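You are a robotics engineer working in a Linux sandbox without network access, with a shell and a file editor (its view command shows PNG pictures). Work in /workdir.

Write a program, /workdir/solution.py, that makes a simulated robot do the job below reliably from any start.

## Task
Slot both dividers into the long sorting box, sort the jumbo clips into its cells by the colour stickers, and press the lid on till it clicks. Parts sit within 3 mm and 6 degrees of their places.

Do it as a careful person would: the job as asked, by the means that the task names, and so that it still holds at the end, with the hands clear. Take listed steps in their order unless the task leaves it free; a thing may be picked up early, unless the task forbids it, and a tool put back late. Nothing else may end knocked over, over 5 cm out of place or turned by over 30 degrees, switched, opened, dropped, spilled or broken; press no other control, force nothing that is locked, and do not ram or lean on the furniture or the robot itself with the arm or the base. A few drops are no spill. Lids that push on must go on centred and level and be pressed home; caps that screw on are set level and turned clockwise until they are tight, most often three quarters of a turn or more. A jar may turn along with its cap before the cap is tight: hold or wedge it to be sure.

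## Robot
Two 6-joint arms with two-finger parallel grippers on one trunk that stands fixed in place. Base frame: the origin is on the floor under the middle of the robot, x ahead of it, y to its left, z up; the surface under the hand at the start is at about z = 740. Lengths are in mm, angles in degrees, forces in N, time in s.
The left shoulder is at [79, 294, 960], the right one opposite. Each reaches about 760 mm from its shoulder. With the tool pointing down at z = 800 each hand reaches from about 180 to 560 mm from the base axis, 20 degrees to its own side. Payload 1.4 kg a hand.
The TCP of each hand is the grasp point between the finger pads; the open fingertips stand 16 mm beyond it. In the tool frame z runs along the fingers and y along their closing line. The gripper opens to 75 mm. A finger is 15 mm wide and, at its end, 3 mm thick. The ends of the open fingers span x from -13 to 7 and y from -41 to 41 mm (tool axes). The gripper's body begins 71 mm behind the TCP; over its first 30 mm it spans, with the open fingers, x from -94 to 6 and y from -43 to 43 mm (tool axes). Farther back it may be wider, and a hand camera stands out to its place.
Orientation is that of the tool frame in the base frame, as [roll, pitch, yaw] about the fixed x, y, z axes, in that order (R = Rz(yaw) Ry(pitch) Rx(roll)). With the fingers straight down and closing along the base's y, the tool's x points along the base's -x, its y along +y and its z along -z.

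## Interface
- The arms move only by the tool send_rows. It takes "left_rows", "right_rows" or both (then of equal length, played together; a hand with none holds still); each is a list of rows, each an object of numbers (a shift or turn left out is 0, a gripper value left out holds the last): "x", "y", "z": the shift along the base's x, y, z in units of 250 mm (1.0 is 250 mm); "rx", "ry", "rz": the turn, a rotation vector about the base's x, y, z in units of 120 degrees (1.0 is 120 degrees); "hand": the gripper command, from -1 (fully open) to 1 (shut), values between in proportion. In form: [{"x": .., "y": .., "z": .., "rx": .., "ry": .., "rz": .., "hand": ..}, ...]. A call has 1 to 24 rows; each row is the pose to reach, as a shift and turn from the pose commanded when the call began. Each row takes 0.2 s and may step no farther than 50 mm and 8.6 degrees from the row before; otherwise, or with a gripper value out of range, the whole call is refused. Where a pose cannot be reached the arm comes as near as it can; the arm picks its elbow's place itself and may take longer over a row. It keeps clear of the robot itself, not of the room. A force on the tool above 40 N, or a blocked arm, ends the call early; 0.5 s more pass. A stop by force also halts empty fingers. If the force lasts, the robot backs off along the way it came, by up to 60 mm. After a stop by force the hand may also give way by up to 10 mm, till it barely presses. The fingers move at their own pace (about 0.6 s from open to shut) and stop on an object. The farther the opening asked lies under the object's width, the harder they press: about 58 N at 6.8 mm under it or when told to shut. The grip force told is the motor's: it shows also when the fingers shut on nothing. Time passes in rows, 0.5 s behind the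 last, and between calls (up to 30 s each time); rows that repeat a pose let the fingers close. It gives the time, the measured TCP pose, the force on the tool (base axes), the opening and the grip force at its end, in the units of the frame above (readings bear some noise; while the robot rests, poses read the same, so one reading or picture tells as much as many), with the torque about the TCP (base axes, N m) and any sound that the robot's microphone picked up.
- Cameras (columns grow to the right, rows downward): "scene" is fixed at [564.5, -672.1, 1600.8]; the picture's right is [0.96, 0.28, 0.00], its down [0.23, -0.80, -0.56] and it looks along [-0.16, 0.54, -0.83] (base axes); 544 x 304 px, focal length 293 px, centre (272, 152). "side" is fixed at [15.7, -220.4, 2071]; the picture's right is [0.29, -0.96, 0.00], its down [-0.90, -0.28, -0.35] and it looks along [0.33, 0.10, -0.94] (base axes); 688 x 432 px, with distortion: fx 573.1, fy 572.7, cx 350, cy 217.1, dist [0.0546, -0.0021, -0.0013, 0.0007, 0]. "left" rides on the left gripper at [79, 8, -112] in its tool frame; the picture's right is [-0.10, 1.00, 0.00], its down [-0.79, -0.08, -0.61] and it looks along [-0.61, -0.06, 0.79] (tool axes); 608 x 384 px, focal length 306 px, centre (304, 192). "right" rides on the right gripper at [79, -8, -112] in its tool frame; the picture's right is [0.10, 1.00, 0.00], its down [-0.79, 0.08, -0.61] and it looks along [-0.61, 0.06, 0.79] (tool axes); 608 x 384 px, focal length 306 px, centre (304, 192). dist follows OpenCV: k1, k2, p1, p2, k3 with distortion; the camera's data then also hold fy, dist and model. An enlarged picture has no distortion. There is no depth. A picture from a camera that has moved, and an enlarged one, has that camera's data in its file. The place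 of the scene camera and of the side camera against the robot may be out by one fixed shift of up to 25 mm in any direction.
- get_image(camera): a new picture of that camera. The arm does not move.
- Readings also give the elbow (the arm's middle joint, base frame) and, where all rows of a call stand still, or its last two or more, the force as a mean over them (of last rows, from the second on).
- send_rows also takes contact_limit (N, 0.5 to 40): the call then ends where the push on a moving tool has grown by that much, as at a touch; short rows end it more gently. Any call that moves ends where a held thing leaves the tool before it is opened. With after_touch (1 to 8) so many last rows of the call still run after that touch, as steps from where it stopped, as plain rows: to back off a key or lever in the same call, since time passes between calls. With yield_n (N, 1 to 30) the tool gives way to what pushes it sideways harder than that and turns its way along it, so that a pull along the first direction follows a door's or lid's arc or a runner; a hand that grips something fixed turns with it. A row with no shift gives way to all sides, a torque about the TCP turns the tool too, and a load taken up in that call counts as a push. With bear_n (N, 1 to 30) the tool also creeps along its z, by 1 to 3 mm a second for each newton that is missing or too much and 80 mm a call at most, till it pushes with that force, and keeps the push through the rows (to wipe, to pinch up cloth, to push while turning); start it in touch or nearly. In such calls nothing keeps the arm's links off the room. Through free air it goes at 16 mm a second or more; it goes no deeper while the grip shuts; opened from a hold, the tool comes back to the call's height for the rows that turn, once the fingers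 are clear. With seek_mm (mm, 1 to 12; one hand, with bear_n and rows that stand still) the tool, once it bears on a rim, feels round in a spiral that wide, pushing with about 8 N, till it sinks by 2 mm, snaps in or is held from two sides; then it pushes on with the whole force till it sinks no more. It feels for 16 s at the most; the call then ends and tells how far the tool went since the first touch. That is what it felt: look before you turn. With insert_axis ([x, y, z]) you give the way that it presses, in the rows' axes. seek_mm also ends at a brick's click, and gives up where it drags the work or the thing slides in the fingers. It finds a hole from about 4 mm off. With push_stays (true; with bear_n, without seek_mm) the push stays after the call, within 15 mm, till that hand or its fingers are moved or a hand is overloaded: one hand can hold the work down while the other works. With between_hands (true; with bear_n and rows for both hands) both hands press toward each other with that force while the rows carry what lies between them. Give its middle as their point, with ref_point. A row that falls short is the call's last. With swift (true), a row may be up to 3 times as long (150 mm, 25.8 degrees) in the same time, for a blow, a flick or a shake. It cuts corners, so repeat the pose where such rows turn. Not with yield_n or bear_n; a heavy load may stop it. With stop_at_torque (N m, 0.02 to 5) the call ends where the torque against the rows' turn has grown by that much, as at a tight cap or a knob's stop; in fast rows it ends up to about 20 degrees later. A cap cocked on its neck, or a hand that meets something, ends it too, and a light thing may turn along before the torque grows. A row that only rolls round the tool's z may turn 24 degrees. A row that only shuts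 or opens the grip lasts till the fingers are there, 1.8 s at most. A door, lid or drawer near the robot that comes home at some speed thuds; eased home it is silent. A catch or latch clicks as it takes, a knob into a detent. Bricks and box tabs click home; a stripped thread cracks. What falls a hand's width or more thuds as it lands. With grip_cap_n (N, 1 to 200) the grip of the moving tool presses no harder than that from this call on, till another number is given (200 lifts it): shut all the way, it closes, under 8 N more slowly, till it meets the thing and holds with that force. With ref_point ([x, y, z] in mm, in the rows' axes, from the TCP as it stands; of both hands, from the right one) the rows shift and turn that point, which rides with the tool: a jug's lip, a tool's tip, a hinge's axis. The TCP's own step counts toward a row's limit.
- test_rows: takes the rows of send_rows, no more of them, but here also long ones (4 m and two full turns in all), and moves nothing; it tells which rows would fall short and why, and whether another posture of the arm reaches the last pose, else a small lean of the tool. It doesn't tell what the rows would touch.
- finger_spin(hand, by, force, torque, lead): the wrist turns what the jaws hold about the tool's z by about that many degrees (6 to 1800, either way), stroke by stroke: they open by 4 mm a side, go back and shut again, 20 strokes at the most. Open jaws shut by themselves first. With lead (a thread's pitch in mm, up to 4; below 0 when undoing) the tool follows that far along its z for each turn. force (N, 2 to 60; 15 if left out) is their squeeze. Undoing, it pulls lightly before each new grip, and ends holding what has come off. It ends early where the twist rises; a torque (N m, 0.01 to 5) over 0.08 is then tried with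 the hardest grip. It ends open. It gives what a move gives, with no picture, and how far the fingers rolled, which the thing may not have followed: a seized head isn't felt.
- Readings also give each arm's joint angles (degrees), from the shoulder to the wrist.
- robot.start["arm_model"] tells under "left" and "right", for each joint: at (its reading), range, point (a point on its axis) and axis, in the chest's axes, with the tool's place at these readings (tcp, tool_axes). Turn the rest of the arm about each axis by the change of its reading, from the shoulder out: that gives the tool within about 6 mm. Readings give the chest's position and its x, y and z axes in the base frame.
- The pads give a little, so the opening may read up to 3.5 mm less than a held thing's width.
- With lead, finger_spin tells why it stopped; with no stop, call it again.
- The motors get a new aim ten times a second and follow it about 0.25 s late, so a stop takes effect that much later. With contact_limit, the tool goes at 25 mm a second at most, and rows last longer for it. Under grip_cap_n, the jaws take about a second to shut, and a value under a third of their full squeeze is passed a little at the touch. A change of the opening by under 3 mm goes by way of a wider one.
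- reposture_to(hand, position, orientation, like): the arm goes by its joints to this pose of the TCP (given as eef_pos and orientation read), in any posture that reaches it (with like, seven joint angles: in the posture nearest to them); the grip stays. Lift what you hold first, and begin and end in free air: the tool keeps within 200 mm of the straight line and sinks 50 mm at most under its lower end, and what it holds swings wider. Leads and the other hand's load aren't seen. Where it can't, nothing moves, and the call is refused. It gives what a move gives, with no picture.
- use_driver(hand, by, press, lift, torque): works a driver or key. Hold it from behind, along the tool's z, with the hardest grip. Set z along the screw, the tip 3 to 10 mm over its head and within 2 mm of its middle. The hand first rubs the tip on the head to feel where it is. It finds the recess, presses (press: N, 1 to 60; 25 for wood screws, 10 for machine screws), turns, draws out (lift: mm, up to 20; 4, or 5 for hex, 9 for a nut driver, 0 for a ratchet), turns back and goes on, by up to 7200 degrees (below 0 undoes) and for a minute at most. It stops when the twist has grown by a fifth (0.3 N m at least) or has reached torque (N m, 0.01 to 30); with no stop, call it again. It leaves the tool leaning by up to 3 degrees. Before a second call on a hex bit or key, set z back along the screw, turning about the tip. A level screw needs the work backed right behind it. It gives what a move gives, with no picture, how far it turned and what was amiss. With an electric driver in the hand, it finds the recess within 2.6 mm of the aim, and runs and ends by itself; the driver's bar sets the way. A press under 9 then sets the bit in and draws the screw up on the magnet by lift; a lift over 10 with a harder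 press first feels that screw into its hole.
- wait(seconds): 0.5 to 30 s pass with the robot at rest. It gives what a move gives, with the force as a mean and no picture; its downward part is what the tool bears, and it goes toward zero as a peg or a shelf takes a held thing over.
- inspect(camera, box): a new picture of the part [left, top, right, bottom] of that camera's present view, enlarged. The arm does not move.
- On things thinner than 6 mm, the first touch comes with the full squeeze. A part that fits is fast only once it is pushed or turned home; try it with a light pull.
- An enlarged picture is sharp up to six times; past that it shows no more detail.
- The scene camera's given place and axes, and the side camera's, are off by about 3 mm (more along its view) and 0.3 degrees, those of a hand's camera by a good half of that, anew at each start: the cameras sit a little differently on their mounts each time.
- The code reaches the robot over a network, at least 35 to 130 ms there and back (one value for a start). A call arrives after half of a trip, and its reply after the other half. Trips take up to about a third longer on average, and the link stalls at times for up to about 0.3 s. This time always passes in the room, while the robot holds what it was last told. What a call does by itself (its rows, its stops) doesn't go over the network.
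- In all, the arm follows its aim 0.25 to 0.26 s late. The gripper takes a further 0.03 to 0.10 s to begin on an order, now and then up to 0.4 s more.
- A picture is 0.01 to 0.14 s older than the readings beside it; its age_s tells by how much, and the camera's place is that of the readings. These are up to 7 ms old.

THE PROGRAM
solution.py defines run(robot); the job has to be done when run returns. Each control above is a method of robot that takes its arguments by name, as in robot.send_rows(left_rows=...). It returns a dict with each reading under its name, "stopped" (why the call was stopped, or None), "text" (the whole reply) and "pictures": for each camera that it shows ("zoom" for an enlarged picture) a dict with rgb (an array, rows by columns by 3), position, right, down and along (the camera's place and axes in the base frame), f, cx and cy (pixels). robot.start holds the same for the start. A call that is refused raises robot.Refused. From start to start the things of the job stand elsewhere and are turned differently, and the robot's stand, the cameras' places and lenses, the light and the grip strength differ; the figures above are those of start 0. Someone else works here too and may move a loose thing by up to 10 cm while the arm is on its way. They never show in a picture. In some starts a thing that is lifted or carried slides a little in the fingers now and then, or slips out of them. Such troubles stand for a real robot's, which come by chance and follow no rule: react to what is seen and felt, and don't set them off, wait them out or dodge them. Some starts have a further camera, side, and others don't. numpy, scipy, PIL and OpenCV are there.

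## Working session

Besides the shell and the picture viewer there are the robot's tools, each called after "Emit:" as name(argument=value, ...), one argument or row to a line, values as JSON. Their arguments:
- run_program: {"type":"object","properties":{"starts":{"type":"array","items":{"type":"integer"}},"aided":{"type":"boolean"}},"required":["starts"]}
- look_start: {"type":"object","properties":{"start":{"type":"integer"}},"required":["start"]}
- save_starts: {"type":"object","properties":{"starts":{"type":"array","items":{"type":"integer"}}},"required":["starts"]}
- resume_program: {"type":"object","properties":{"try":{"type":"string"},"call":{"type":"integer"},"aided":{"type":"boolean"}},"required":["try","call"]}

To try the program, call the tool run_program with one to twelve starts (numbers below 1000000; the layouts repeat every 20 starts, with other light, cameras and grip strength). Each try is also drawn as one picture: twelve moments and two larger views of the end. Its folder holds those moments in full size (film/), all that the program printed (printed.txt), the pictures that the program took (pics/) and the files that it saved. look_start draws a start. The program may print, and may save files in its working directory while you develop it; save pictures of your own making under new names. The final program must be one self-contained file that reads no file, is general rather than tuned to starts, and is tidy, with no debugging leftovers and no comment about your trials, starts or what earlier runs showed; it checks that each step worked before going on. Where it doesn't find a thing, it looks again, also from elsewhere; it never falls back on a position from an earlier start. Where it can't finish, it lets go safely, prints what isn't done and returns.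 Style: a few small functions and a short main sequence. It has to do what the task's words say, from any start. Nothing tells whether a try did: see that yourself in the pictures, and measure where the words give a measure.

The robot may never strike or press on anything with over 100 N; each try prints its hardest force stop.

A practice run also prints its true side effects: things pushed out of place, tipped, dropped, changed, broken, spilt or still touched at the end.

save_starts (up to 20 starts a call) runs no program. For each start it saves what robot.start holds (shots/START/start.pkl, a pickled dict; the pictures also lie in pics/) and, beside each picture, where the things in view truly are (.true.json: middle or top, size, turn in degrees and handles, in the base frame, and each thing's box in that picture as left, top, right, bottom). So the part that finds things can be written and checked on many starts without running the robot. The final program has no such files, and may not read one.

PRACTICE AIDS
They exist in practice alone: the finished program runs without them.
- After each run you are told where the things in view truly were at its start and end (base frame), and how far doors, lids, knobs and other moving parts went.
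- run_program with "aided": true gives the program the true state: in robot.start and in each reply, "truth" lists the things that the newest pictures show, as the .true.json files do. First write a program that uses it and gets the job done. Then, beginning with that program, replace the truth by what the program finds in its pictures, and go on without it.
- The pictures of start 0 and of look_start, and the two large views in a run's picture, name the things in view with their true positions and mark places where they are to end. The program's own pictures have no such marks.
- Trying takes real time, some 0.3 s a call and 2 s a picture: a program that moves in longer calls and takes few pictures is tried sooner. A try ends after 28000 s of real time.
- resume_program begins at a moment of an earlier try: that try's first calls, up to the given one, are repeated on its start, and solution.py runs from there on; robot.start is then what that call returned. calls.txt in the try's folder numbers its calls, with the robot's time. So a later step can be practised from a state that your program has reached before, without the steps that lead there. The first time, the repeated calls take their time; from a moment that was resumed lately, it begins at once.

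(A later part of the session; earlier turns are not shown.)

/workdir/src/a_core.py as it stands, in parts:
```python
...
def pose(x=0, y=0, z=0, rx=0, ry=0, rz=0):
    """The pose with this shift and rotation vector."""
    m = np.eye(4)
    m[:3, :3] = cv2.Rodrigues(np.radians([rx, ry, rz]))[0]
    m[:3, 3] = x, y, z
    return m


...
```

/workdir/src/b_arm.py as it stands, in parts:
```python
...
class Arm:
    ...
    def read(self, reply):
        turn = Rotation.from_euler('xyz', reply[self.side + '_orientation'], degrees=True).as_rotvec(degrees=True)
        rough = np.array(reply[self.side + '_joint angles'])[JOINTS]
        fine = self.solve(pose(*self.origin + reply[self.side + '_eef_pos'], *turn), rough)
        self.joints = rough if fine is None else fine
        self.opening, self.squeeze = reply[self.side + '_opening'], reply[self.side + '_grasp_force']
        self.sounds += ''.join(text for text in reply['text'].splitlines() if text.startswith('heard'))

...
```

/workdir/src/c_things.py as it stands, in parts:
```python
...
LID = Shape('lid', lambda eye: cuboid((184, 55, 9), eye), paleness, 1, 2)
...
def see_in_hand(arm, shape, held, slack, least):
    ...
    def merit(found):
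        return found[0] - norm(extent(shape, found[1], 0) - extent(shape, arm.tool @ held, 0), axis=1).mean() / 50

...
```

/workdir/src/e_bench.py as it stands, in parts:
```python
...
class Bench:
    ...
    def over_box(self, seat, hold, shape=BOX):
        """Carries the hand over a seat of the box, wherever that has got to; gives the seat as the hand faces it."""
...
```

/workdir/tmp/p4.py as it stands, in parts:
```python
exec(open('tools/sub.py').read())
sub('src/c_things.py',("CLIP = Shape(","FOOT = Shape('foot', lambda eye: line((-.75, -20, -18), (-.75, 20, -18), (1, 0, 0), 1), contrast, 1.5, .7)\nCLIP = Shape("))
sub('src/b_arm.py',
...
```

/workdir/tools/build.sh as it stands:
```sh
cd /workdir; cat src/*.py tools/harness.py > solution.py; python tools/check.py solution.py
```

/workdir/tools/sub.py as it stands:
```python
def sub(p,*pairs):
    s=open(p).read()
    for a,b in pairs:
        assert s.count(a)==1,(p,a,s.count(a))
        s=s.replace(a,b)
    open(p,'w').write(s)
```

```bash
cd /workdir && cat src/e_bench.py src/f_steps.py; cat tools/harness.py
```

```text
# ---------------------------------------------------------------- what is known of the table

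SPOTS = [pose(x, y) for x, y in [(290, 240), (490, 240), (490, 80), (290, 80), (290, -100), (490, -100),
                                 (490, -280), (490, -460), (290, -460), (290, -280)]]
HEIGHTS = {'box': FLOOR, 'block': TABLE + 14, 'mat': TABLE + 3, 'lid': TABLE + 9}


class Bench:
    """The two arms, and where they last saw the things."""

    def __init__(self, robot):
        self.arms = [Arm(robot, side) for side in ('right', 'left')]
        self.arm, self.views, self.places, self.stickers = None, [], {}, {}
        self.rolls = cycle((0, 0, 25, -25))         # turned anew, the fingers hide other parts of the table
        self.sorted, self.freed = [], []            # the cells that clips went to, and their places on the mat

    @property
    def box(self):
        return self.places['box']

    def use(self, arm):
        """Makes this the working arm and moves any other out of its way."""
        if arm is not self.arm:
            for other in self.arms:
                if other is not arm:
                    side = np.sign(other.points[0, 1])
                    travel(other, pose(z=max(0, CRUISE + 30 - other.tool[2, 3])) @ other.tool)
                    travel(other, pose(250, 470 * side, 950, rz=30 * side) @ DOWN)
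        self.arm = arm

    def survey(self):
        """Looks over all of the table that the arms reach; yields each spot and its view while the arm is there."""
        self.use(self.arms[0])
        self.views, roll = [], next(self.rolls)
        for spot in SPOTS:
            self.views.append((spot, overlook(self.arm, spot, 350, roll)))
            yield self.views[-1]

    def plausible(self, view, shape, at):
        """Tells a thing from other rectangles by its colour and place."""
        if shape is BLOCK:
            red, green, blue = view.colour(at, disc(0, 0, 13))
            return .55 < green / red < .92 and .2 < blue / red < .75
        if shape is LID:
            edge = shape.outline((inv(at) @ view.camera)[:3, 3])
            return apart(at, self.box) > 40 and view.colour(at, edge[:, 0] + edge[:, 2]).min() > 85
        return True

    def matches(self, view, spot, shape):
        """Each (merit, pose) of a large thing near the spot; what is hidden of it lowers the merit."""
        found = []
        for rise_by in (0, -16, 16) if shape is BOX else (0,):
            plane = pose(*spot[:2, 3], HEIGHTS[shape.name] + rise_by)
            for _, guess in search(view, shape, plane, 130, range(0, 360 if shape is BOX else 180, 3), 2):
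                at, hits = fit(view, shape, guess, LOOSE if shape is BOX else FLAT, (5, 2, .8))
                if self.plausible(view, shape, at):
                    found.append((np.nan_to_num(hits, nan=.25).mean(), at))
        return found

    def find(self, shape, arm=None):
        """Finds a large thing: where it was last, else where the survey shows it, else by a new survey."""
        def guesses():
            if shape.name in self.places:
                yield self.places[shape.name]
            for views in (self.views, self.survey(), self.survey()):
                found = [one for spot, view in views for one in self.matches(view, spot, shape)]
                yield from (at for _, at in sorted(found, key=first, reverse=True)[:2])

        for at in guesses():
            self.use(arm or min(self.arms, key=lambda arm: norm(at[:2, 3] - arm.points[0, :2])))
            for roll in (0, 25):
                spot, view = at, overlook(self.arm, at, 300, roll, 380)
                merit, at = max(self.matches(view, spot, shape), key=first, default=(0, at))
                dbg('find', shape.name, merit, twist(at))
                if merit > .62 and apart(spot, at) < 40:
                    self.places[shape.name] = level(at, at[2, 3])
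                    return self.places[shape.name]
        raise Trouble(f'the {shape.name} is nowhere to be seen')

    def track(self, shape, radius=10):
        """Looks again, from where the hand is, at a large thing."""
        name = shape.name
        self.places[name] = see(self.arm, shape, level(self.places[name], HEIGHTS[name]), radius, FLAT, .38)
        return self.places[name]

    def calibrate(self):
        """Each arm learns its camera's mount, its joint offsets and the stickers' colours from views of the box."""
        centres = []
        for arm in self.arms:
            box, sightings, colours, mounted = self.find(BOX, arm), [], [], False
            for height, roll in ((330, 0), (220, -40), (200, 40)):
                overlook(arm, box, height, roll)
                mounted = mounted or arm.find_fingers()
                box = see(arm, BOX, box, 30, LOOSE)
                sightings.append((arm.joints, inv(arm.view.camera) @ box))
                colours.append([arm.view.colour(box, disc(x, y, 6)) for x, y in CELLS])
                box = arm.calibrate([(joints, arm.mount @ seen) for joints, seen in sightings], FLOOR)
            dbg('calibrated', arm.side, mounted, arm.offsets, twist(box), np.median(colours, 0).ravel())
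            self.places['box'], self.stickers[arm] = level(box, FLOOR), np.median(colours, 0)
            centres.append(self.box[:3, 3].copy())
        if norm(centres[1] - centres[0]) > 50:
            raise Trouble('the arms do not agree on where the box is')
        self.box[:3, 3] = np.mean(centres, 0)
        for arm, centre in zip(self.arms, centres):
            arm.displace(self.box[:3, 3] - centre)
        dbg('turns', centres[1] - centres[0], twist(self.box))

    def over_box(self, seat, hold, shape=BOX):
        """Carries the hand over a seat of the box, wherever that has got to; gives the seat as the hand faces it."""
        for attempt in range(2):
            faced = inv(self.box) @ facing(self.arm, self.box @ seat, hold)[1]
            travel(self.arm, raised(self.box @ faced @ hold))
            try:
                self.track(shape, 22)
                return faced
            except Trouble:
                self.find(BOX, self.arm)
        raise Trouble('the box is lost from view')


# ---------------------------------------------------------------- taking and letting go


Load = namedtuple('Load', 'taken least most')        # where the hand took a thing, and the openings that hold it


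def holding(arm):
    return arm.load is not None and arm.load.least < arm.opening < arm.load.most and arm.squeeze > 2


def on_edge(arm):
    return arm.opening < 5


def check_hold(arm):
    if not holding(arm):
        raise Trouble(f'the {arm.side} hand has no hold')


def lower(arm, drop, step=3):
    """Lowers the hand; gives how far short it has stopped."""
    goal = arm.tool[2, 3] - drop
    arm.slide((0, 0, -drop), step=step)
    return arm.tool[2, 3] - goal


def grasp(arm, least, most, force):
    """Grips the thing between the fingers, whose width is in this range."""
    arm.load = Load(arm.tool, least, most)
    with suppress(Trouble):                         # a clip that rolls onto its edge ends the call
        arm.grip(least - 1.7, grip_cap_n=force)
    for _ in range(6):
        if arm.squeeze < 5 and arm.opening > least:
            arm.grip(None)
    dbg('took', arm.opening, arm.squeeze)
    check_hold(arm)


def release(arm, *openings):
    for opening in openings:
        arm.grip(opening)
    arm.load = None
    rise(arm)


def put_down(arm, place):
    """Lets the load go with the hand at this pose; a clip that stands on its edge is tipped over."""
    swing(arm, raised(place))
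    travel(arm, pose(z=15) @ place)
    lower(arm, 3 + line_up(arm, lambda: place, 10, [(0, 0, TIP)], 1.8))
    if on_edge(arm):
        arm.grip(30)
        arm.move(pose(z=6) @ place, pose(*20 * place[:2, 1], 6) @ place, step=4)
    release(arm, arm.opening + 7)


def let_go(arm):
    """Frees the hand; what it still holds is put down where it was taken."""
    with suppress(Trouble):
        if holding(arm):
            put_down(arm, arm.load.taken)
    with suppress(Trouble):
        release(arm, arm.opening + 6 * bool(arm.load))


def persist(bench, step, *arguments, between=rise, tries=3):
    """Tries a step till it works."""
    for _ in range(tries - 1):
        try:
            return step(bench, *arguments)
        except Trouble as trouble:
            dbg('TROUBLE', step.__name__, trouble)
            between(bench.arm)
    return step(bench, *arguments)


# ---------------------------------------------------------------- dividers

SLOTS = [pose(x, z=18) for x in (-29.95, 29.95)]    # the tops of the seated dividers, in the box's frame
DIVIDER_HOLDS = [pose(z=-5) @ stance(lean) for lean in (0, 10, -10, 20, -20, 30, -30)]
DIVIDER_FEET = np.array([(0, -23.5, -18), (0, 23.5, -18)])


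def pick_divider(bench, slot):
    """Takes a divider out of the block by its ends; gives the hold.

    If the other divider is out of reach, the block is first drawn along by this one."""
    block = bench.find(BLOCK)
    stands = [pose(x, z=10) for x in (-25, 25) if reach(bench.arms, [block @ pose(x)], DIVIDER_HOLDS)]
    arm, hold = plan(bench.arms, [bench.box @ slot] + [block @ stand for stand in stands], DIVIDER_HOLDS)
    bench.use(arm)
    for stand in stands[::-1 if slot is SLOTS[1] else 1]:
        travel(arm, pose(z=12) @ raised(facing(arm, block @ stand, hold)[1] @ hold), 66)
        block = bench.track(BLOCK)
        share, divider = refine(arm.view, STANDING, facing(arm, block @ stand, hold)[1], (1, 2, 1, 1, 3, 1))
        dbg('standing', share)
        if share > .62:
            break
    else:
        raise Trouble('no divider stands in the block')

    def wanted():
        nonlocal divider
        divider = see(arm, STANDING, level(divider, TABLE + 24), 5, (3, 3, 2, .5, 2, 2))
        return level(divider, divider[2, 3]) @ hold

    lower(arm, line_up(arm, wanted, 12, [(0, -24, TIP), (0, 24, TIP)], 1.5, 60))
    grasp(arm, 44.2, 48.5, 20)
    if len(stands) == 1 and slot is SLOTS[0]:
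        arm.move(pose(*1.6 * (divider - block)[:2, 3]) @ arm.tool, step=3)
    rise(arm)
    return hold


def insert_divider(bench, slot, hold):
    """Lowers the held divider between the ribs, trying again where it lands beside them or on the rim."""
    check_hold(arm := bench.arm)
    slot, held = bench.over_box(slot, hold), inv(hold)
    for _ in range(4):
        check_hold(arm)
        held = see_in_hand(arm, DIVIDER, held, (3, .15, 3, .5, 8, 1), .6)
        drop = line_up(arm, lambda: bench.track(BOX, 5) @ slot @ inv(held), 21.5, carry(held, DIVIDER_FEET), .55)
        lower(arm, drop - 9.3, 1.5)
        seat = bench.track(BOX, 5) @ slot
        feet = carry(inv(seat) @ arm.tool @ see_in_hand(arm, DIVIDER, held, (2, .15, .2, .3, 8, 1), .3), DIVIDER_FEET)
        dbg('FEET', (feet - DIVIDER_FEET).ravel())
        if abs(feet[:, 0]).max() < 2 and feet[:, 2].max() < -6:
            return release(arm, 54)
        arm.move(pose(z=22) @ arm.tool, step=8)
    raise Trouble('the divider does not go between the ribs')


def seat_divider(bench, slot, hold):
    """Sees that the divider is down in its slot, and pushes it there if it is not."""
    arm, slot = bench.arm, bench.over_box(slot, hold)
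    seat = bench.box @ slot
    share, divider = refine(arm.look(around(seat @ pose(z=-5), 40, 70)), SEATED, seat, (1, .01, .01, .01, 2, 1))
    dbg('SEATED', share, apart(divider, seat), twist(inv(seat) @ divider))
    if share < .7 or apart(divider, seat) > 2:
        lower(arm, 6 + line_up(arm, lambda: bench.track(BOX) @ slot @ pose(z=5) @ hold, 18, [(0, 0, TIP)], 2, 24))
        rise(arm)
        arm.grip(60)
        raise Trouble('the divider does not sit in its slot')


def slot_divider(bench, slot):
    def fetch(bench):
        hold = pick_divider(bench, slot)
        persist(bench, insert_divider, slot, hold)
        return hold

    persist(bench, seat_divider, slot, persist(bench, fetch, between=let_go, tries=4))


# ---------------------------------------------------------------- clips

CLIPS_TO_A_CELL = 2
MAT_HOLDS = [pose(z=2) @ stance(lean) for lean in (0, 10, 20)]
MAT_SHIFT = 40
Clip = namedtuple('Clip', 'at cell')
Route = namedtuple('Route', 'arm hold drop place')  # the holds for taking and letting go; where it is passed on, if so


def on_table(at):
    return at[2, 3] < TABLE + 4


def within(at, thing, length, width):
    return (abs((inv(thing) @ at)[:2, 3]) < (length / 2, width / 2)).all()


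def sunk(bench, at):
    return within(at, bench.box, 180, 52) and at[2, 3] < FLOOR + 14


def mouth(cell):
    """Where a clip is let go, in the box's frame: with the fingertips about level with the rim."""
    return pose(*CELLS[cell], RIM + 5)


def clip_hold(at, lean, side=0):
    """A hold by a clip's sides; on the mat the fingers' lowest corner goes into the groove under its middle."""
    return pose(0 if on_table(at) else 4.5, z=-4 - abs(side) / 10) @ stance(lean, side)


def cell_of(bench, arm, at):
    """The cell whose sticker is nearest in tint to the clip that the arm has just seen, glints and shade apart."""
    ground, stickers = arm.view.colour(at, disc(0, 0, 1)), bench.stickers[arm]
    colours = max((arm.view.colours(at @ flip, CLIP_FACE) for flip in FLIPS), key=lambda c: abs(c - ground).sum())
    colours = colours[colours.max(1) >= np.percentile(colours.max(1), 15)]
    purity = np.ptp(colours, axis=1) / (colours.max(1) + 10)
    own = tint(np.median(colours[purity >= np.percentile(purity, 70)], 0), stickers[WHITE])
    dbg('tint', np.sort([norm(tint(sticker, stickers[WHITE]) - own) for sticker in stickers])[:2])
    return int(np.argmin([norm(tint(sticker, stickers[WHITE]) - own) for sticker in stickers]))


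def find_clips(bench):
    """Surveys the table for clips outside the box, with an enlarged look at each."""
    bench.find(BOX)
    clips = []
    for spot, view in bench.survey():
        plane, tried = level(spot, TABLE + 8), []
        hints = [hint for look in CLIP_LOOKS for hint in search(view, look, plane, 130, range(0, 360, 5), 12)]
        for score, at in sorted(hints, key=first, reverse=True):
            known = any(apart(at, other) < 25 for other in tried + [clip.at for clip in clips])
            if score > .58 and len(tried) < 4 and not known and not within(at, bench.box, 180, 52):
                try:
                    at = see(bench.arm, CLIP, at, 12, ANY_HEIGHT, .75)
                    clips.append(Clip(level(at, TABLE + 10), cell_of(bench, bench.arm, at)))
                    dbg('hint', score, clips[-1].cell, at[:2, 3])
                except Trouble:
                    tried.append(at)
    clips = [clip for clip in clips if not within(clip.at, bench.box, 180, 52)]
    return sorted(clips, key=lambda clip: norm(clip.at[:2, 3] - bench.arm.points[0, :2]))


def route(bench, clip):
    """The best way for a clip to its cell, else to a freed place on the mat that is nearer, else None."""
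    arms = sorted(bench.arms, key=lambda arm: arm is not bench.arm)
    leans = (0, 7, -7, 14, 22, 30) if on_table(clip.at) else (20, 14, 28, 7, 35)
    for place in [None] + sorted(bench.freed, key=lambda at: apart(at, pose(350))):
        goal = bench.box @ mouth(clip.cell) if place is None else place
        for side, lean, arm in product((0, -8, 8), leans, arms):
            hold = clip_hold(clip.at, lean, side)
            drop = clip_hold(clip.at, min(lean, 28)) if place is None else hold
            if reach([arm], [clip.at], [hold]) and reach([arm], [goal], [drop]):
                return Route(arm, hold, drop, place)
    return None


def take_mat(bench, clips):
    """Pinches the two middle ribs of the mat that these clips lie on; gives its pose."""
    bench.places['mat'] = pose(*np.mean(bench.freed, 0)[:3, 3])
    mat = bench.find(MAT)
    if not all(within(clip.at, mat, 230, 180) for clip in clips):
        raise Trouble('a clip lies out of reach')
    arm, hold = plan([bench.arm], [mat], MAT_HOLDS)
    bench.places['mat'] = facing(arm, mat, hold)[1]
    travel(arm, raised(bench.places['mat'] @ hold), 38)
    lower(arm, line_up(arm, lambda: bench.track(MAT, 14) @ hold, 12, [(0, 0, TIP)], 2.5))
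    mat = bench.track(MAT)
    grasp(arm, 20, 26, 20)
    return mat


def draw_mat(bench, clips):
    """Draws the mat a little way along its ribs, so that these clips come within reach."""
    before = now = persist(bench, take_mat, clips, between=let_go)
    arm, way = bench.arm, -np.sign((inv(before) @ clips[0].at)[0, 3]) * before[:3, 0]
    with suppress(Trouble):
        for _ in range(4):
            if apart(now, before) < MAT_SHIFT - 3:
                arm.slide(way * (MAT_SHIFT - apart(now, before)), step=3)
                bench.places['mat'] = now = arm.tool @ inv(arm.load.taken) @ before
                now = bench.track(MAT)
    arm.load, bench.freed = None, [pose(*(now - before)[:2, 3]) @ place for place in bench.freed]
    dbg('DRAWN', apart(now, before))
    arm.move(arm.tool, opening=33)
    rise(arm)


def pick_clip(arm, at, hold):
    """Picks a clip up; one that rolls onto its edge between the fingers is held by its faces."""
    def wanted():
        nonlocal at
        at = see(arm, CLIP, level(at, at[2, 3]), 7, FLAT, .68)
        return at @ hold

    at = facing(arm, at, hold)[1]
    travel(arm, pose(z=22) @ at @ hold, 30.5)
    short = lower(arm, line_up(arm, wanted, 12, [(0, 0, TIP)], 1.5, 18.5))
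    dbg('short', short)
    grasp(arm, .3, 12.5, 15)
    rise(arm)


def drop_clip(bench, cell, hold):
    """Lets the held clip go in the mouth of its cell, and narrows the fingers so that they leave it freely.

    A clip that is held on its edge is let go aslant, so that it falls flat."""
    check_hold(arm := bench.arm)
    if on_edge(arm):
        _, hold = plan([arm], [bench.box @ mouth(cell)], [pose(y=a / 8, rx=a) @ hold for a in (16, -16, 0)])
    seat = bench.over_box(mouth(cell), hold) @ pose(1.3)
    lower(arm, line_up(arm, lambda: bench.track(BOX) @ seat @ hold, 6, [(0, 0, TIP)], 1.5))
    check_hold(arm)
    release(arm, *([9] if on_edge(arm) else [15.5, 12]))


def perched(bench, cell):
    """The clip, if it has not sunk into this cell but lies on the box."""
    bench.arm.grip(50)
    rim = bench.track(BOX) @ pose(*CELLS[cell], RIM)
    share, at = match(bench.arm.look(around(rim, 85, 50)), CLIP, rim, 12, (4, 4, 6, 8, 8, 5), 30)
    dbg('perched', share, at[2, 3] - FLOOR); note('cell', rim, cell)
    return Clip(at, cell) if share > .8 and not sunk(bench, at) else None


def clip_near(arm, guess):
    for radius, least in ((22, .68), (40, .75)):
        with suppress(Trouble):
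            return see(arm, CLIP, guess, radius, ANY_HEIGHT, least)
    return None


def move_clip(bench, clip):
    """Takes a clip to its cell or passes it on, if it is there and in reach; gives where it needs another move."""
    if not (way := route(bench, clip)):
        return None
    arm, hold, drop, place = way
    bench.use(arm)
    travel(arm, raised(facing(arm, clip.at, hold)[1] @ hold), 60)
    if (at := clip_near(arm, clip.at)) is None or sunk(bench, at):
        return None
    seen = Clip(level(at, at[2, 3]), cell_of(bench, arm, at))
    dbg('CLIP', seen.cell, clip.cell, arm.side, twist(hold @ DOWN)[3:5], at[:3, 3])
    if seen.cell != clip.cell or on_table(at) != on_table(clip.at) or facing(arm, seen.at, hold)[0] < 3:
        return seen
    pick_clip(arm, seen.at, hold)
    if place is not None:
        put_down(arm, facing(arm, pose(*(at - clip.at)[:3, 3]) @ place, hold)[1] @ pose(z=4) @ hold)
        return Clip(place, seen.cell)
    new = not within(at, bench.box, 180, 52)
    try:
        persist(bench, drop_clip, seen.cell, drop)
    finally:
        if new and not holding(arm) and apart(arm.tool @ inv(drop), bench.box @ mouth(seen.cell)) < 30:
            bench.sorted.append(seen.cell)
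    if new and not on_table(at):
        bench.freed.append(clip.at)
    return perched(bench, seen.cell)


def sort_clips(bench):
    """Sorts clips, the nearest first, till each cell has had its own and a survey shows no more."""
    for _ in range(7):
        clips, done = find_clips(bench), all(bench.sorted.count(cell) >= CLIPS_TO_A_CELL for cell in range(len(CELLS)))
        stuck = clips and not done and not any(route(bench, clip) for clip in clips)
        if stuck and bench.freed and 'mat' not in bench.places:
            draw_mat(bench, clips)
            continue
        for clip in clips:
            try:
                for _ in range(5):
                    clip = clip and move_clip(bench, clip)
            except Trouble as trouble:
                dbg('TROUBLE', trouble)
                let_go(bench.arm)
            done = done and not clip
        if done:
            return
    raise Trouble('not every clip could be found and picked up')


# ---------------------------------------------------------------- lid

LID_HOLDS = [pose(-32, z=-5) @ stance(lean) for lean in (14, 7, 22, 0, 30, -10)]
LID_ENDS = np.array([(-92, 0, -9), (92, 0, -9)])
ON_RIM = pose(z=RIM + 9)                            # the lid with its lower edge level with the box's rim


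def lid_is_on(bench, depth):
    """Looks if the lid is in line with the box, with both ends at least this far down over the rim."""
    seat = bench.track(STICKERS, 14) @ ON_RIM
    view = bench.arm.look(around(seat, 205, 75))
    share, lid = max((match(view, LID_ON_BOX, seat @ pose(z=z), 5, (2, 2, 3, 2, 2, 1)) for z in (-7, -2)), key=first)
    if not bench.arm.load:
        bench.places['lid'] = lid
    misses = carry(inv(seat) @ lid, LID_ENDS) - LID_ENDS
    dbg('LID', share, misses.ravel()); tell(bench.arm)
    return share > .6 and (abs(misses[:, :2]) < (6, 1.5)).all() and misses[:, 2].max() < -depth


def pick_lid(bench):
    """Takes the lid by its sides, from the box if it lies askew there; gives the hold."""
    lid = bench.places.pop('lid', None)
    if lid is None or apart(lid, bench.box) > 40:
        lid = bench.find(LID)
    arm, hold = plan(bench.arms, [lid, bench.box @ ON_RIM], LID_HOLDS)
    bench.use(arm)

    def wanted():
        nonlocal lid
        lid = see(arm, LID, lid, 10, FLAT, .5)
        return lid @ hold

    lid = facing(arm, lid, hold)[1]
    travel(arm, raised(lid @ hold), 75)
    lower(arm, line_up(arm, wanted, 12, [(0, 0, TIP)], 1.3, 68))
    grasp(arm, 52.2, 56.5, 20)
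    rise(arm)
    return hold


def set_lid(bench, hold):
    """Sees beside the box how the lid sits in the hand, and lowers it over the rim."""
    check_hold(arm := bench.arm)
    seat = facing(arm, bench.box @ ON_RIM, hold)[1]
    swing(arm, max((raised(seat @ pose(y=y) @ hold) for y in (-75, 75)), key=arm.room))
    held = see_in_hand(arm, LID, inv(hold), (3, .3, 3, .7, 3, 1), .6)
    seat = bench.over_box(ON_RIM, hold, STICKERS)
    drop = line_up(arm, lambda: bench.track(STICKERS, 5) @ seat @ inv(held), 6, carry(held, LID_ENDS), .6)
    lower(arm, drop + 7, 1.5)
    if not lid_is_on(bench, 3):
        raise Trouble('the lid does not go over the rim')
    release(arm, 65)


def press_lid(bench, hold):
    """Presses on the middle of the lid, harder and harder, till it clicks."""
    arm, tips = bench.arm, pose(32, z=-1) @ hold
    seat = bench.over_box(ON_RIM, tips, STICKERS)
    drop = line_up(arm, lambda: bench.track(STICKERS) @ seat @ pose(5) @ tips, 10, [(0, 0, TIP)], 3, 36)
    with suppress(Trouble):
        for push in [drop + 14] + [7] * 8:
            lower(arm, push)
            if clicked(bench):
                break
    rise(arm)
    travel(arm, raised(bench.box @ seat @ hold), 75)


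def clicked(bench):
    return any(sound in arm.sounds for arm in bench.arms for sound in ('snap', 'click'))


def close_lid(bench):
    def put_on(bench):
        hold = pick_lid(bench)
        persist(bench, set_lid, hold, tries=6)
        if not (lid_is_on(bench, 4.5) or clicked(bench)):
            raise Trouble('the lid lies askew')
        return hold

    def press(bench, hold):
        press_lid(bench, hold)
        if not (clicked(bench) and lid_is_on(bench, 5)):
            raise Trouble('the lid has not clicked home')

    for arm in bench.arms:
        arm.sounds = ''
    persist(bench, press, persist(bench, put_on, between=let_go, tries=4))


# ---------------------------------------------------------------- the job


def get_ready(bench):
    for arm in bench.arms:
        arm.find_fingers()
    persist(bench, Bench.calibrate)


def run(robot):
    bench = Bench(robot)
    steps = [('finding the box', get_ready), ('first divider', slot_divider, SLOTS[0]),
             ('second divider', slot_divider, SLOTS[1]), ('clips', sort_clips), ('lid', close_lid)]
    for done, (_, step, *arguments) in enumerate(steps):
        try:
            step(bench, *arguments)
        except Trouble as trouble:
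            let_go(bench.arm)
            print(f'Not done: {", ".join(map(first, steps[done:]))} ({trouble}).')
            break
    else:
        print('The dividers are in, the clips are sorted and the lid has clicked on.')
    with suppress(Trouble):
        bench.use(None)


# ======== dev harness ========
import pickle as _pk, traceback as _tb, sys as _sys
np.set_printoptions(precision=2, suppress=True, linewidth=200)
_LOG, _FITS, _OUT, _VIEWS, _NOTES = [], [], [], {}, []
def dbg(*a): _OUT.append('[%d] ' % (len(_LOG) - 1) + ' '.join(('%.2f' % x) if isinstance(x, (float, np.floating)) else str(x) for x in a))
def note(*a): _NOTES.append((len(_LOG) - 1, *a))
def _slim(r): return {**r, 'pictures': {k: {a: b for a, b in p.items() if a != 'rgb'} for k, p in r['pictures'].items()}}
class _Rec:
    def __init__(s, robot):
        s.r = robot; s.start = robot.start; s.Refused = robot.Refused; _LOG.append(('start', {}, _slim(robot.start))); s.last = robot.start
    def __getattr__(s, n):
        f = getattr(s.r, n)
        def g(**k):
            r = f(**k); _LOG.append((n, k, _slim(r))); s.last = r
            for p in r['pictures'].values(): p['call'] = len(_LOG) - 1
            if r['stopped']: dbg('STOPPED', r['stopped'])
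            for l in r['text'].split('\n'):
                if 'sound' in l or 'heard' in l or 'click' in l: dbg('SOUND', l)
            return r
        return g
_init = View.__init__
def _vinit(s, picture, *a): _init(s, picture, *a); s.call = picture.get('call', 0); _VIEWS[s.call] = a
View.__init__ = _vinit
_fit = fit
_fe = find_edges
_LAST = [0]
def find_edges(v, s, o, *a): _LAST[0] = o; return _fe(v, s, o, *a)
def fit(view, shape, *a, **k):
    m, hits = _fit(view, shape, *a, **k); outline = _LAST[0]
    _FITS.append((view.call, shape.name, view.project(carry(m, outline[:, 0])).astype(np.float32), hits.astype(np.float16), m, view.camera))
    return m, hits
_run = run
def run(robot):
    try: _run(_Rec(robot))
    except Exception: dbg(_tb.format_exc()); print('CRASH', _tb.format_exc()[-200:])
    finally:
        _pk.dump((_LOG, _FITS, _VIEWS, _NOTES), open('log.pkl', 'wb')); open('dbg.txt', 'w').write('\n'.join(_OUT) + '\n')
def tell(arm):
    r = arm.robot.last
    if r.get('truth'):
        T = r['truth']['things'] if isinstance(r['truth'], dict) else r['truth']
        dbg('TRUE', [(t['name'][-7:], t['centre'], t['yaw'], t['tilt'], t.get('foot_top_z')) for t in T if 'long' in t['name']])
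```

```bash
cd /workdir && cat tmp/ih.py; cat tools/dev.py; cat tools/judge.py; cat tools/check.py; ls runs | tail -35
```

```text
exec(open('tools/dev.py').read())
import re,time
class A: pass
for r in (runs('019')+runs('020')+runs('021')+runs('022'))[int(sys.argv[1])::2]:
    d=open(f'runs/{r.name}/dbg.txt').read().split('\n'); fresh=False
    for k,l in enumerate(d):
        n=[float(x) for x in re.findall(r'-?\d+\.\d*',l[l.find(']'):])]
        if 'took 4' in l or 'took 5' in l: fresh=True
        if fresh and ('see divider' in l or 'see lid' in l and n[-1]>775):
            fresh=False; c=int(l[1:l.find(']')]); v=r.view(c); sh=LID if 'lid' in l else DIVIDER
            F=[f for f in r.fits if f[0]==c and f[1]==sh.name]; at=max(F,key=lambda f:support(f[3].astype(float)))[4]
            guess=at@inv(pose(*n[1:7])); a=A(); a.tool=v.camera@inv(Arm(Fake(0),r.log[c][1]['camera']).mount); a.look=lambda *x,**k:v; o=[]; dbg=lambda *x:o.append(x); t0=time.time()
            see_in_hand(a,sh,inv(a.tool)@guess,(3,.3,3,.7,3,1) if sh is LID else (3,.15,3,.5,8,1),0)
            P=LID_ENDS if sh is LID else DIVIDER_FEET; dl=carry(inv(at)@guess@pose(*o[0][3]),P)-P
            if abs(dl).max()>.7: print(r.name[9:],c,sh.name,'old %.2f'%n[0],np.array(n[1:7]).round(1),'new %.2f'%o[0][2],o[0][3].round(1),dl[0].round(1),'%.1fs'%(time.time()-t0))
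dbg=note=lambda *a:None
import glob,json,pickle,sys,os
for _f in sorted(glob.glob('/workdir/src/*.py')): exec(open(_f).read())
sys.path.insert(0,'/workdir/tools'); from mont import mont
np.set_printoptions(precision=2, suppress=True, linewidth=200)
def load(run,call):
    f=glob.glob(f'/workdir/runs/{run}/pics/{call:03d}_*.png')[0]; j=json.load(open(f[:-4]+'.json')); j['rgb']=cv2.imread(f)[:,:,::-1]; return j
def cam(j):
    m=np.eye(4); m[:3,:3]=Rotation.from_matrix(np.transpose([j[k] for k in('right','down','along')])).as_matrix(); m[:3,3]=j['position']; return m
def draw(view,items,k=2):
    im=cv2.resize(np.nan_to_num(view.rgb,nan=60).astype(np.uint8)[:,:,::-1],None,fx=k,fy=k,interpolation=cv2.INTER_CUBIC)
    for sh,m,hits in items:
        outline=sh.outline((inv(m)@view.camera)[:3,3])
        for p,h in zip(view.project(carry(m,outline[:,0])),hits if hits is not None else np.ones(len(outline))):
            if abs(p).max()<5000: cv2.circle(im,tuple((((p+.5)*k-.5)*8).round().astype(int).tolist()),10,(0,255,0) if h==1 else (0,0,255) if h==0 else (255,0,255),-1,cv2.LINE_AA,3)
    return im
class Fake:
    def __init__(s,n=0): s.start=pickle.load(open(f'/workdir/shots/{n}/start.pkl','rb'))
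class Run:
    def __init__(s,name):
        s.name=name.rstrip('/').split('/')[-1]; s.log,s.fits,s.views,s.notes=pickle.load(open(f'/workdir/runs/{s.name}/log.pkl','rb'))
        s.num=dict(zip([i for i,l in enumerate(s.log) if i and l[2]['pictures']],sorted({int(os.path.basename(f).split('_')[0]) for f in glob.glob(f'/workdir/runs/{s.name}/pics/*.png')}-{0})))
    def view(s,call):
        v=View(load(s.name,s.num[call]),*s.views[call]); v.call=call; return v
def runs(prefix): return [Run(f) for f in sorted(glob.glob(f'/workdir/runs/{prefix}*'),key=lambda f:(f.split('_')[0],int(f.split('start')[1]))) if os.path.exists(f+'/log.pkl')]
def truth(n):
    T={}
    for f in sorted(glob.glob(f'/workdir/shots/{n%20}/pics/*.true.json')):
        for t in json.load(open(f))['things']: T[t['name'],tuple(t['centre'])]=t
    return list(T.values())
"""python tools/judge.py PREFIX: troubles of each run."""
import re,glob,sys,os
for f in sorted(glob.glob(f'/workdir/runs/{sys.argv[1]}*/dbg.txt')):
    d=open(f).read().split('\n'); out=[]; prev=''
    for l in d:
        if 'TROUBLE' in l or 'Error' in l: out.append(re.sub(r'; the commanded.*|stopped in row|the \w+ arm was stopped|TROUBLE |the ','',l)[:70]+'<'+re.sub(' +',' ',prev[prev.find(']')+2:])[:16 if ' see ' in prev else 44])
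        if 'STOPPED' not in l and 'TRUE' not in l and 'TROUBLE' not in l: prev=l
    print('==',f.split('/')[-2],d[-2][:6],'flips',sum('took 0.' in l and 'took 0.0' not in l or 'took 1.' in l for l in d),'n',len(out)); n=int(sys.argv[2]) if len(sys.argv)>2 else 8
    for o in out[:n]: print('   ',o)
import ast,sys,builtins,symtable
src=open(sys.argv[1]).read(); top=symtable.symtable(src,'s','exec')
defined={s.get_name() for s in top.get_symbols() if s.is_assigned() or s.is_imported() or s.is_namespace()}
used=set()
def walk(t):
    for s in t.get_symbols():
        if s.is_referenced() and (s.is_global() or t is top):
            used.add(s.get_name())
            if s.get_name() not in defined and not hasattr(builtins,s.get_name()): print('UNDEFINED',s.get_name(),'in',t.get_name())
    for c in t.get_children(): walk(c)
walk(top)
un=sorted(defined-used-{'run','tell','note'})
if un: print('unused',un)
tree=ast.parse(src)
attrs={n.attr for n in ast.walk(tree) if isinstance(n,ast.Attribute)}
for c in ast.walk(tree):
    if isinstance(c,ast.ClassDef):
        for f in c.body:
            if isinstance(f,ast.FunctionDef) and f.name not in attrs and not f.name.startswith('__'): print('unused method',f.name)
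019_start146
019_start151
019_start154
019_start155
019_start156
020_start161
020_start162
020_start164
020_start165
020_start166
020_start169
020_start171
020_start175
020_start178
020_start179
021_start180
021_start183
021_start187
021_start188
021_start190
021_start192
021_start193
021_start194
021_start196
021_start197
022_start201
022_start202
022_start206
022_start207
022_start209
022_start211
022_start212
022_start214
022_start216
022_start219
```

```bash
cd /workdir && python - <<'E'
exec(open('tools/sub.py').read())
sub('src/c_things.py',(".mean() / 50",".mean() / 35"))
sub('src/f_steps.py',("slot, held = bench.over_box(slot, hold), inv(hold)\n","slot, held = bench.over_box(slot, hold), inv(hold) @ pose(z=2)\n"))
sub('tmp/ih.py',("inv(a.tool)@guess,","inv(a.tool)@guess@pose(z=0 if sh is LID else 2),"),("guess@pose(*o[0][3]),P)","guess@pose(z=0 if sh is LID else 2)@pose(*o[0][3]),P)"))
E
(python tmp/ih.py 0 > tmp/o0.txt &  python tmp/ih.py 1 > tmp/o1.txt; wait); cat tmp/o0.txt tmp/o1.txt
```

```text
141 69 divider old 0.92 [-0.3 -0.2  2.4 -0.2 -1.2  0.2] new 0.97 [ 0.2 -0.  -0.4 -0.2 -1.   0.2] [ 0.4  0.2 -0.7] 1.7s
161 111 divider old 0.96 [-1.9 -0.2  2.7  0.4 -0.9  0.4] new 0.99 [-3.  -0.1  0.1 -0.2 -5.3  0. ] [ 0.1 -0.  -0.2] 1.9s
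166 68 divider old 0.85 [ 5.2  1.5 -1.4  1.1  1.9  0.9] new 0.95 [1.8 0.1 2.4 0.3 7.  0.3] [-5.5 -1.5  6.1] 1.7s
166 100 divider old 0.81 [-1.1 -0.4  2.4  0.9 -1.   0.2] new 0.87 [-2.  -0.1 -0.4 -0.1 -5.2 -0.4] [ 0.2 -0.  -0.3] 1.8s
178 100 divider old 0.97 [-0.3  0.1  3.  -0.4 -1.6 -0.2] new 0.98 [-1.5  0.   0.2 -0.  -6.7  0. ] [ 0.5  0.  -0.8] 1.8s
180 560 lid old 0.70 [-0.2 -0.2  0.7 -0.2  0.4 -0.6] new 0.73 [ 0.3 -0.3  1.4 -1.2 -1.  -0.7] [ 0.8 -0.2 -1.7] 3.2s
193 69 divider old 0.95 [-0.  -0.   0.6  0.2 -2.3  0.1] new 0.95 [-0.5 -0.1 -0.7 -0.  -2.5  0. ] [-0.4 -0.2  0.8] 1.9s
206 97 divider old 0.93 [-1.5  0.   0.6  0.3 -5.5 -0.1] new 0.94 [-1.9 -0.1 -0.3 -0.  -4.9 -0.2] [-0.5 -0.2  1.2] 1.6s
206 539 lid old 0.57 [ 0.6 -2.5  4.  -4.1  2.9 -1.8] new 0.94 [ 0.8 -0.1 -3.7 -0.3  7.4  0. ] [ 0.1 -0.1 -0.3] 2.7s
142 103 divider old 0.92 [-0.9 -0.2  1.1  0.3 -0.5  0.2] new 0.95 [-1.9 -0.  -1.5 -0.1 -4.7  0. ] [ 0.3 -0.  -0.4] 1.8s
146 68 divider old 0.78 [ 3.7 -0.4 -0.1 -1.7  1.4 -1.5] new 0.97 [-1.4  0.   1.   0.1 -6.9 -0.1] [-2.   0.8  2.5] 1.9s
156 68 divider old 0.87 [ 1.2 -0.   1.4  0.2 -0.4  0.3] new 0.95 [ 0.5 -0.1  0.4 -0.2 -0.7  0.1] [-0.7 -0.2  1.1] 1.6s
179 69 divider old 0.95 [-0.  -0.2  2.6 -0.5 -1.5  0. ] new 0.94 [ 0.5 -0.1 -0.3 -0.4 -1.2  0.1] [ 0.5  0.2 -0.9] 1.9s
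192 99 divider old 0.97 [ 0.2 -0.1  3.3 -0.2 -1.4 -0.1] new 0.98 [-0.3 -0.  -0.2 -0.  -5.6  0.1] [ 0.9  0.2 -1.5] 2.0s
197 70 divider old 0.98 [ 0.5 -0.   3.   0.2 -0.1  0.2] new 0.98 [ 0.9 -0.  -0.1 -0.1  0.1  0. ] [ 0.3 -0.1 -0.9] 2.0s
197 118 divider old 0.99 [-1.6  0.  -0.1 -0.  -4.1  0.1] new 0.97 [-0.6  0.  -1.3 -0.1  0.4  0.1] [-0.3 -0.   0.8] 2.1s
207 69 divider old 0.89 [-0.  -0.1  4.4 -0.3 -2.1 -0.1] new 0.95 [-0.3 -0.1  0.7 -0.2 -6.2 -0.1] [ 1.   0.  -1.7] 1.7s
```

```bash
cd /workdir && sh tools/build.sh
```

```text
unused ['_sys']
```

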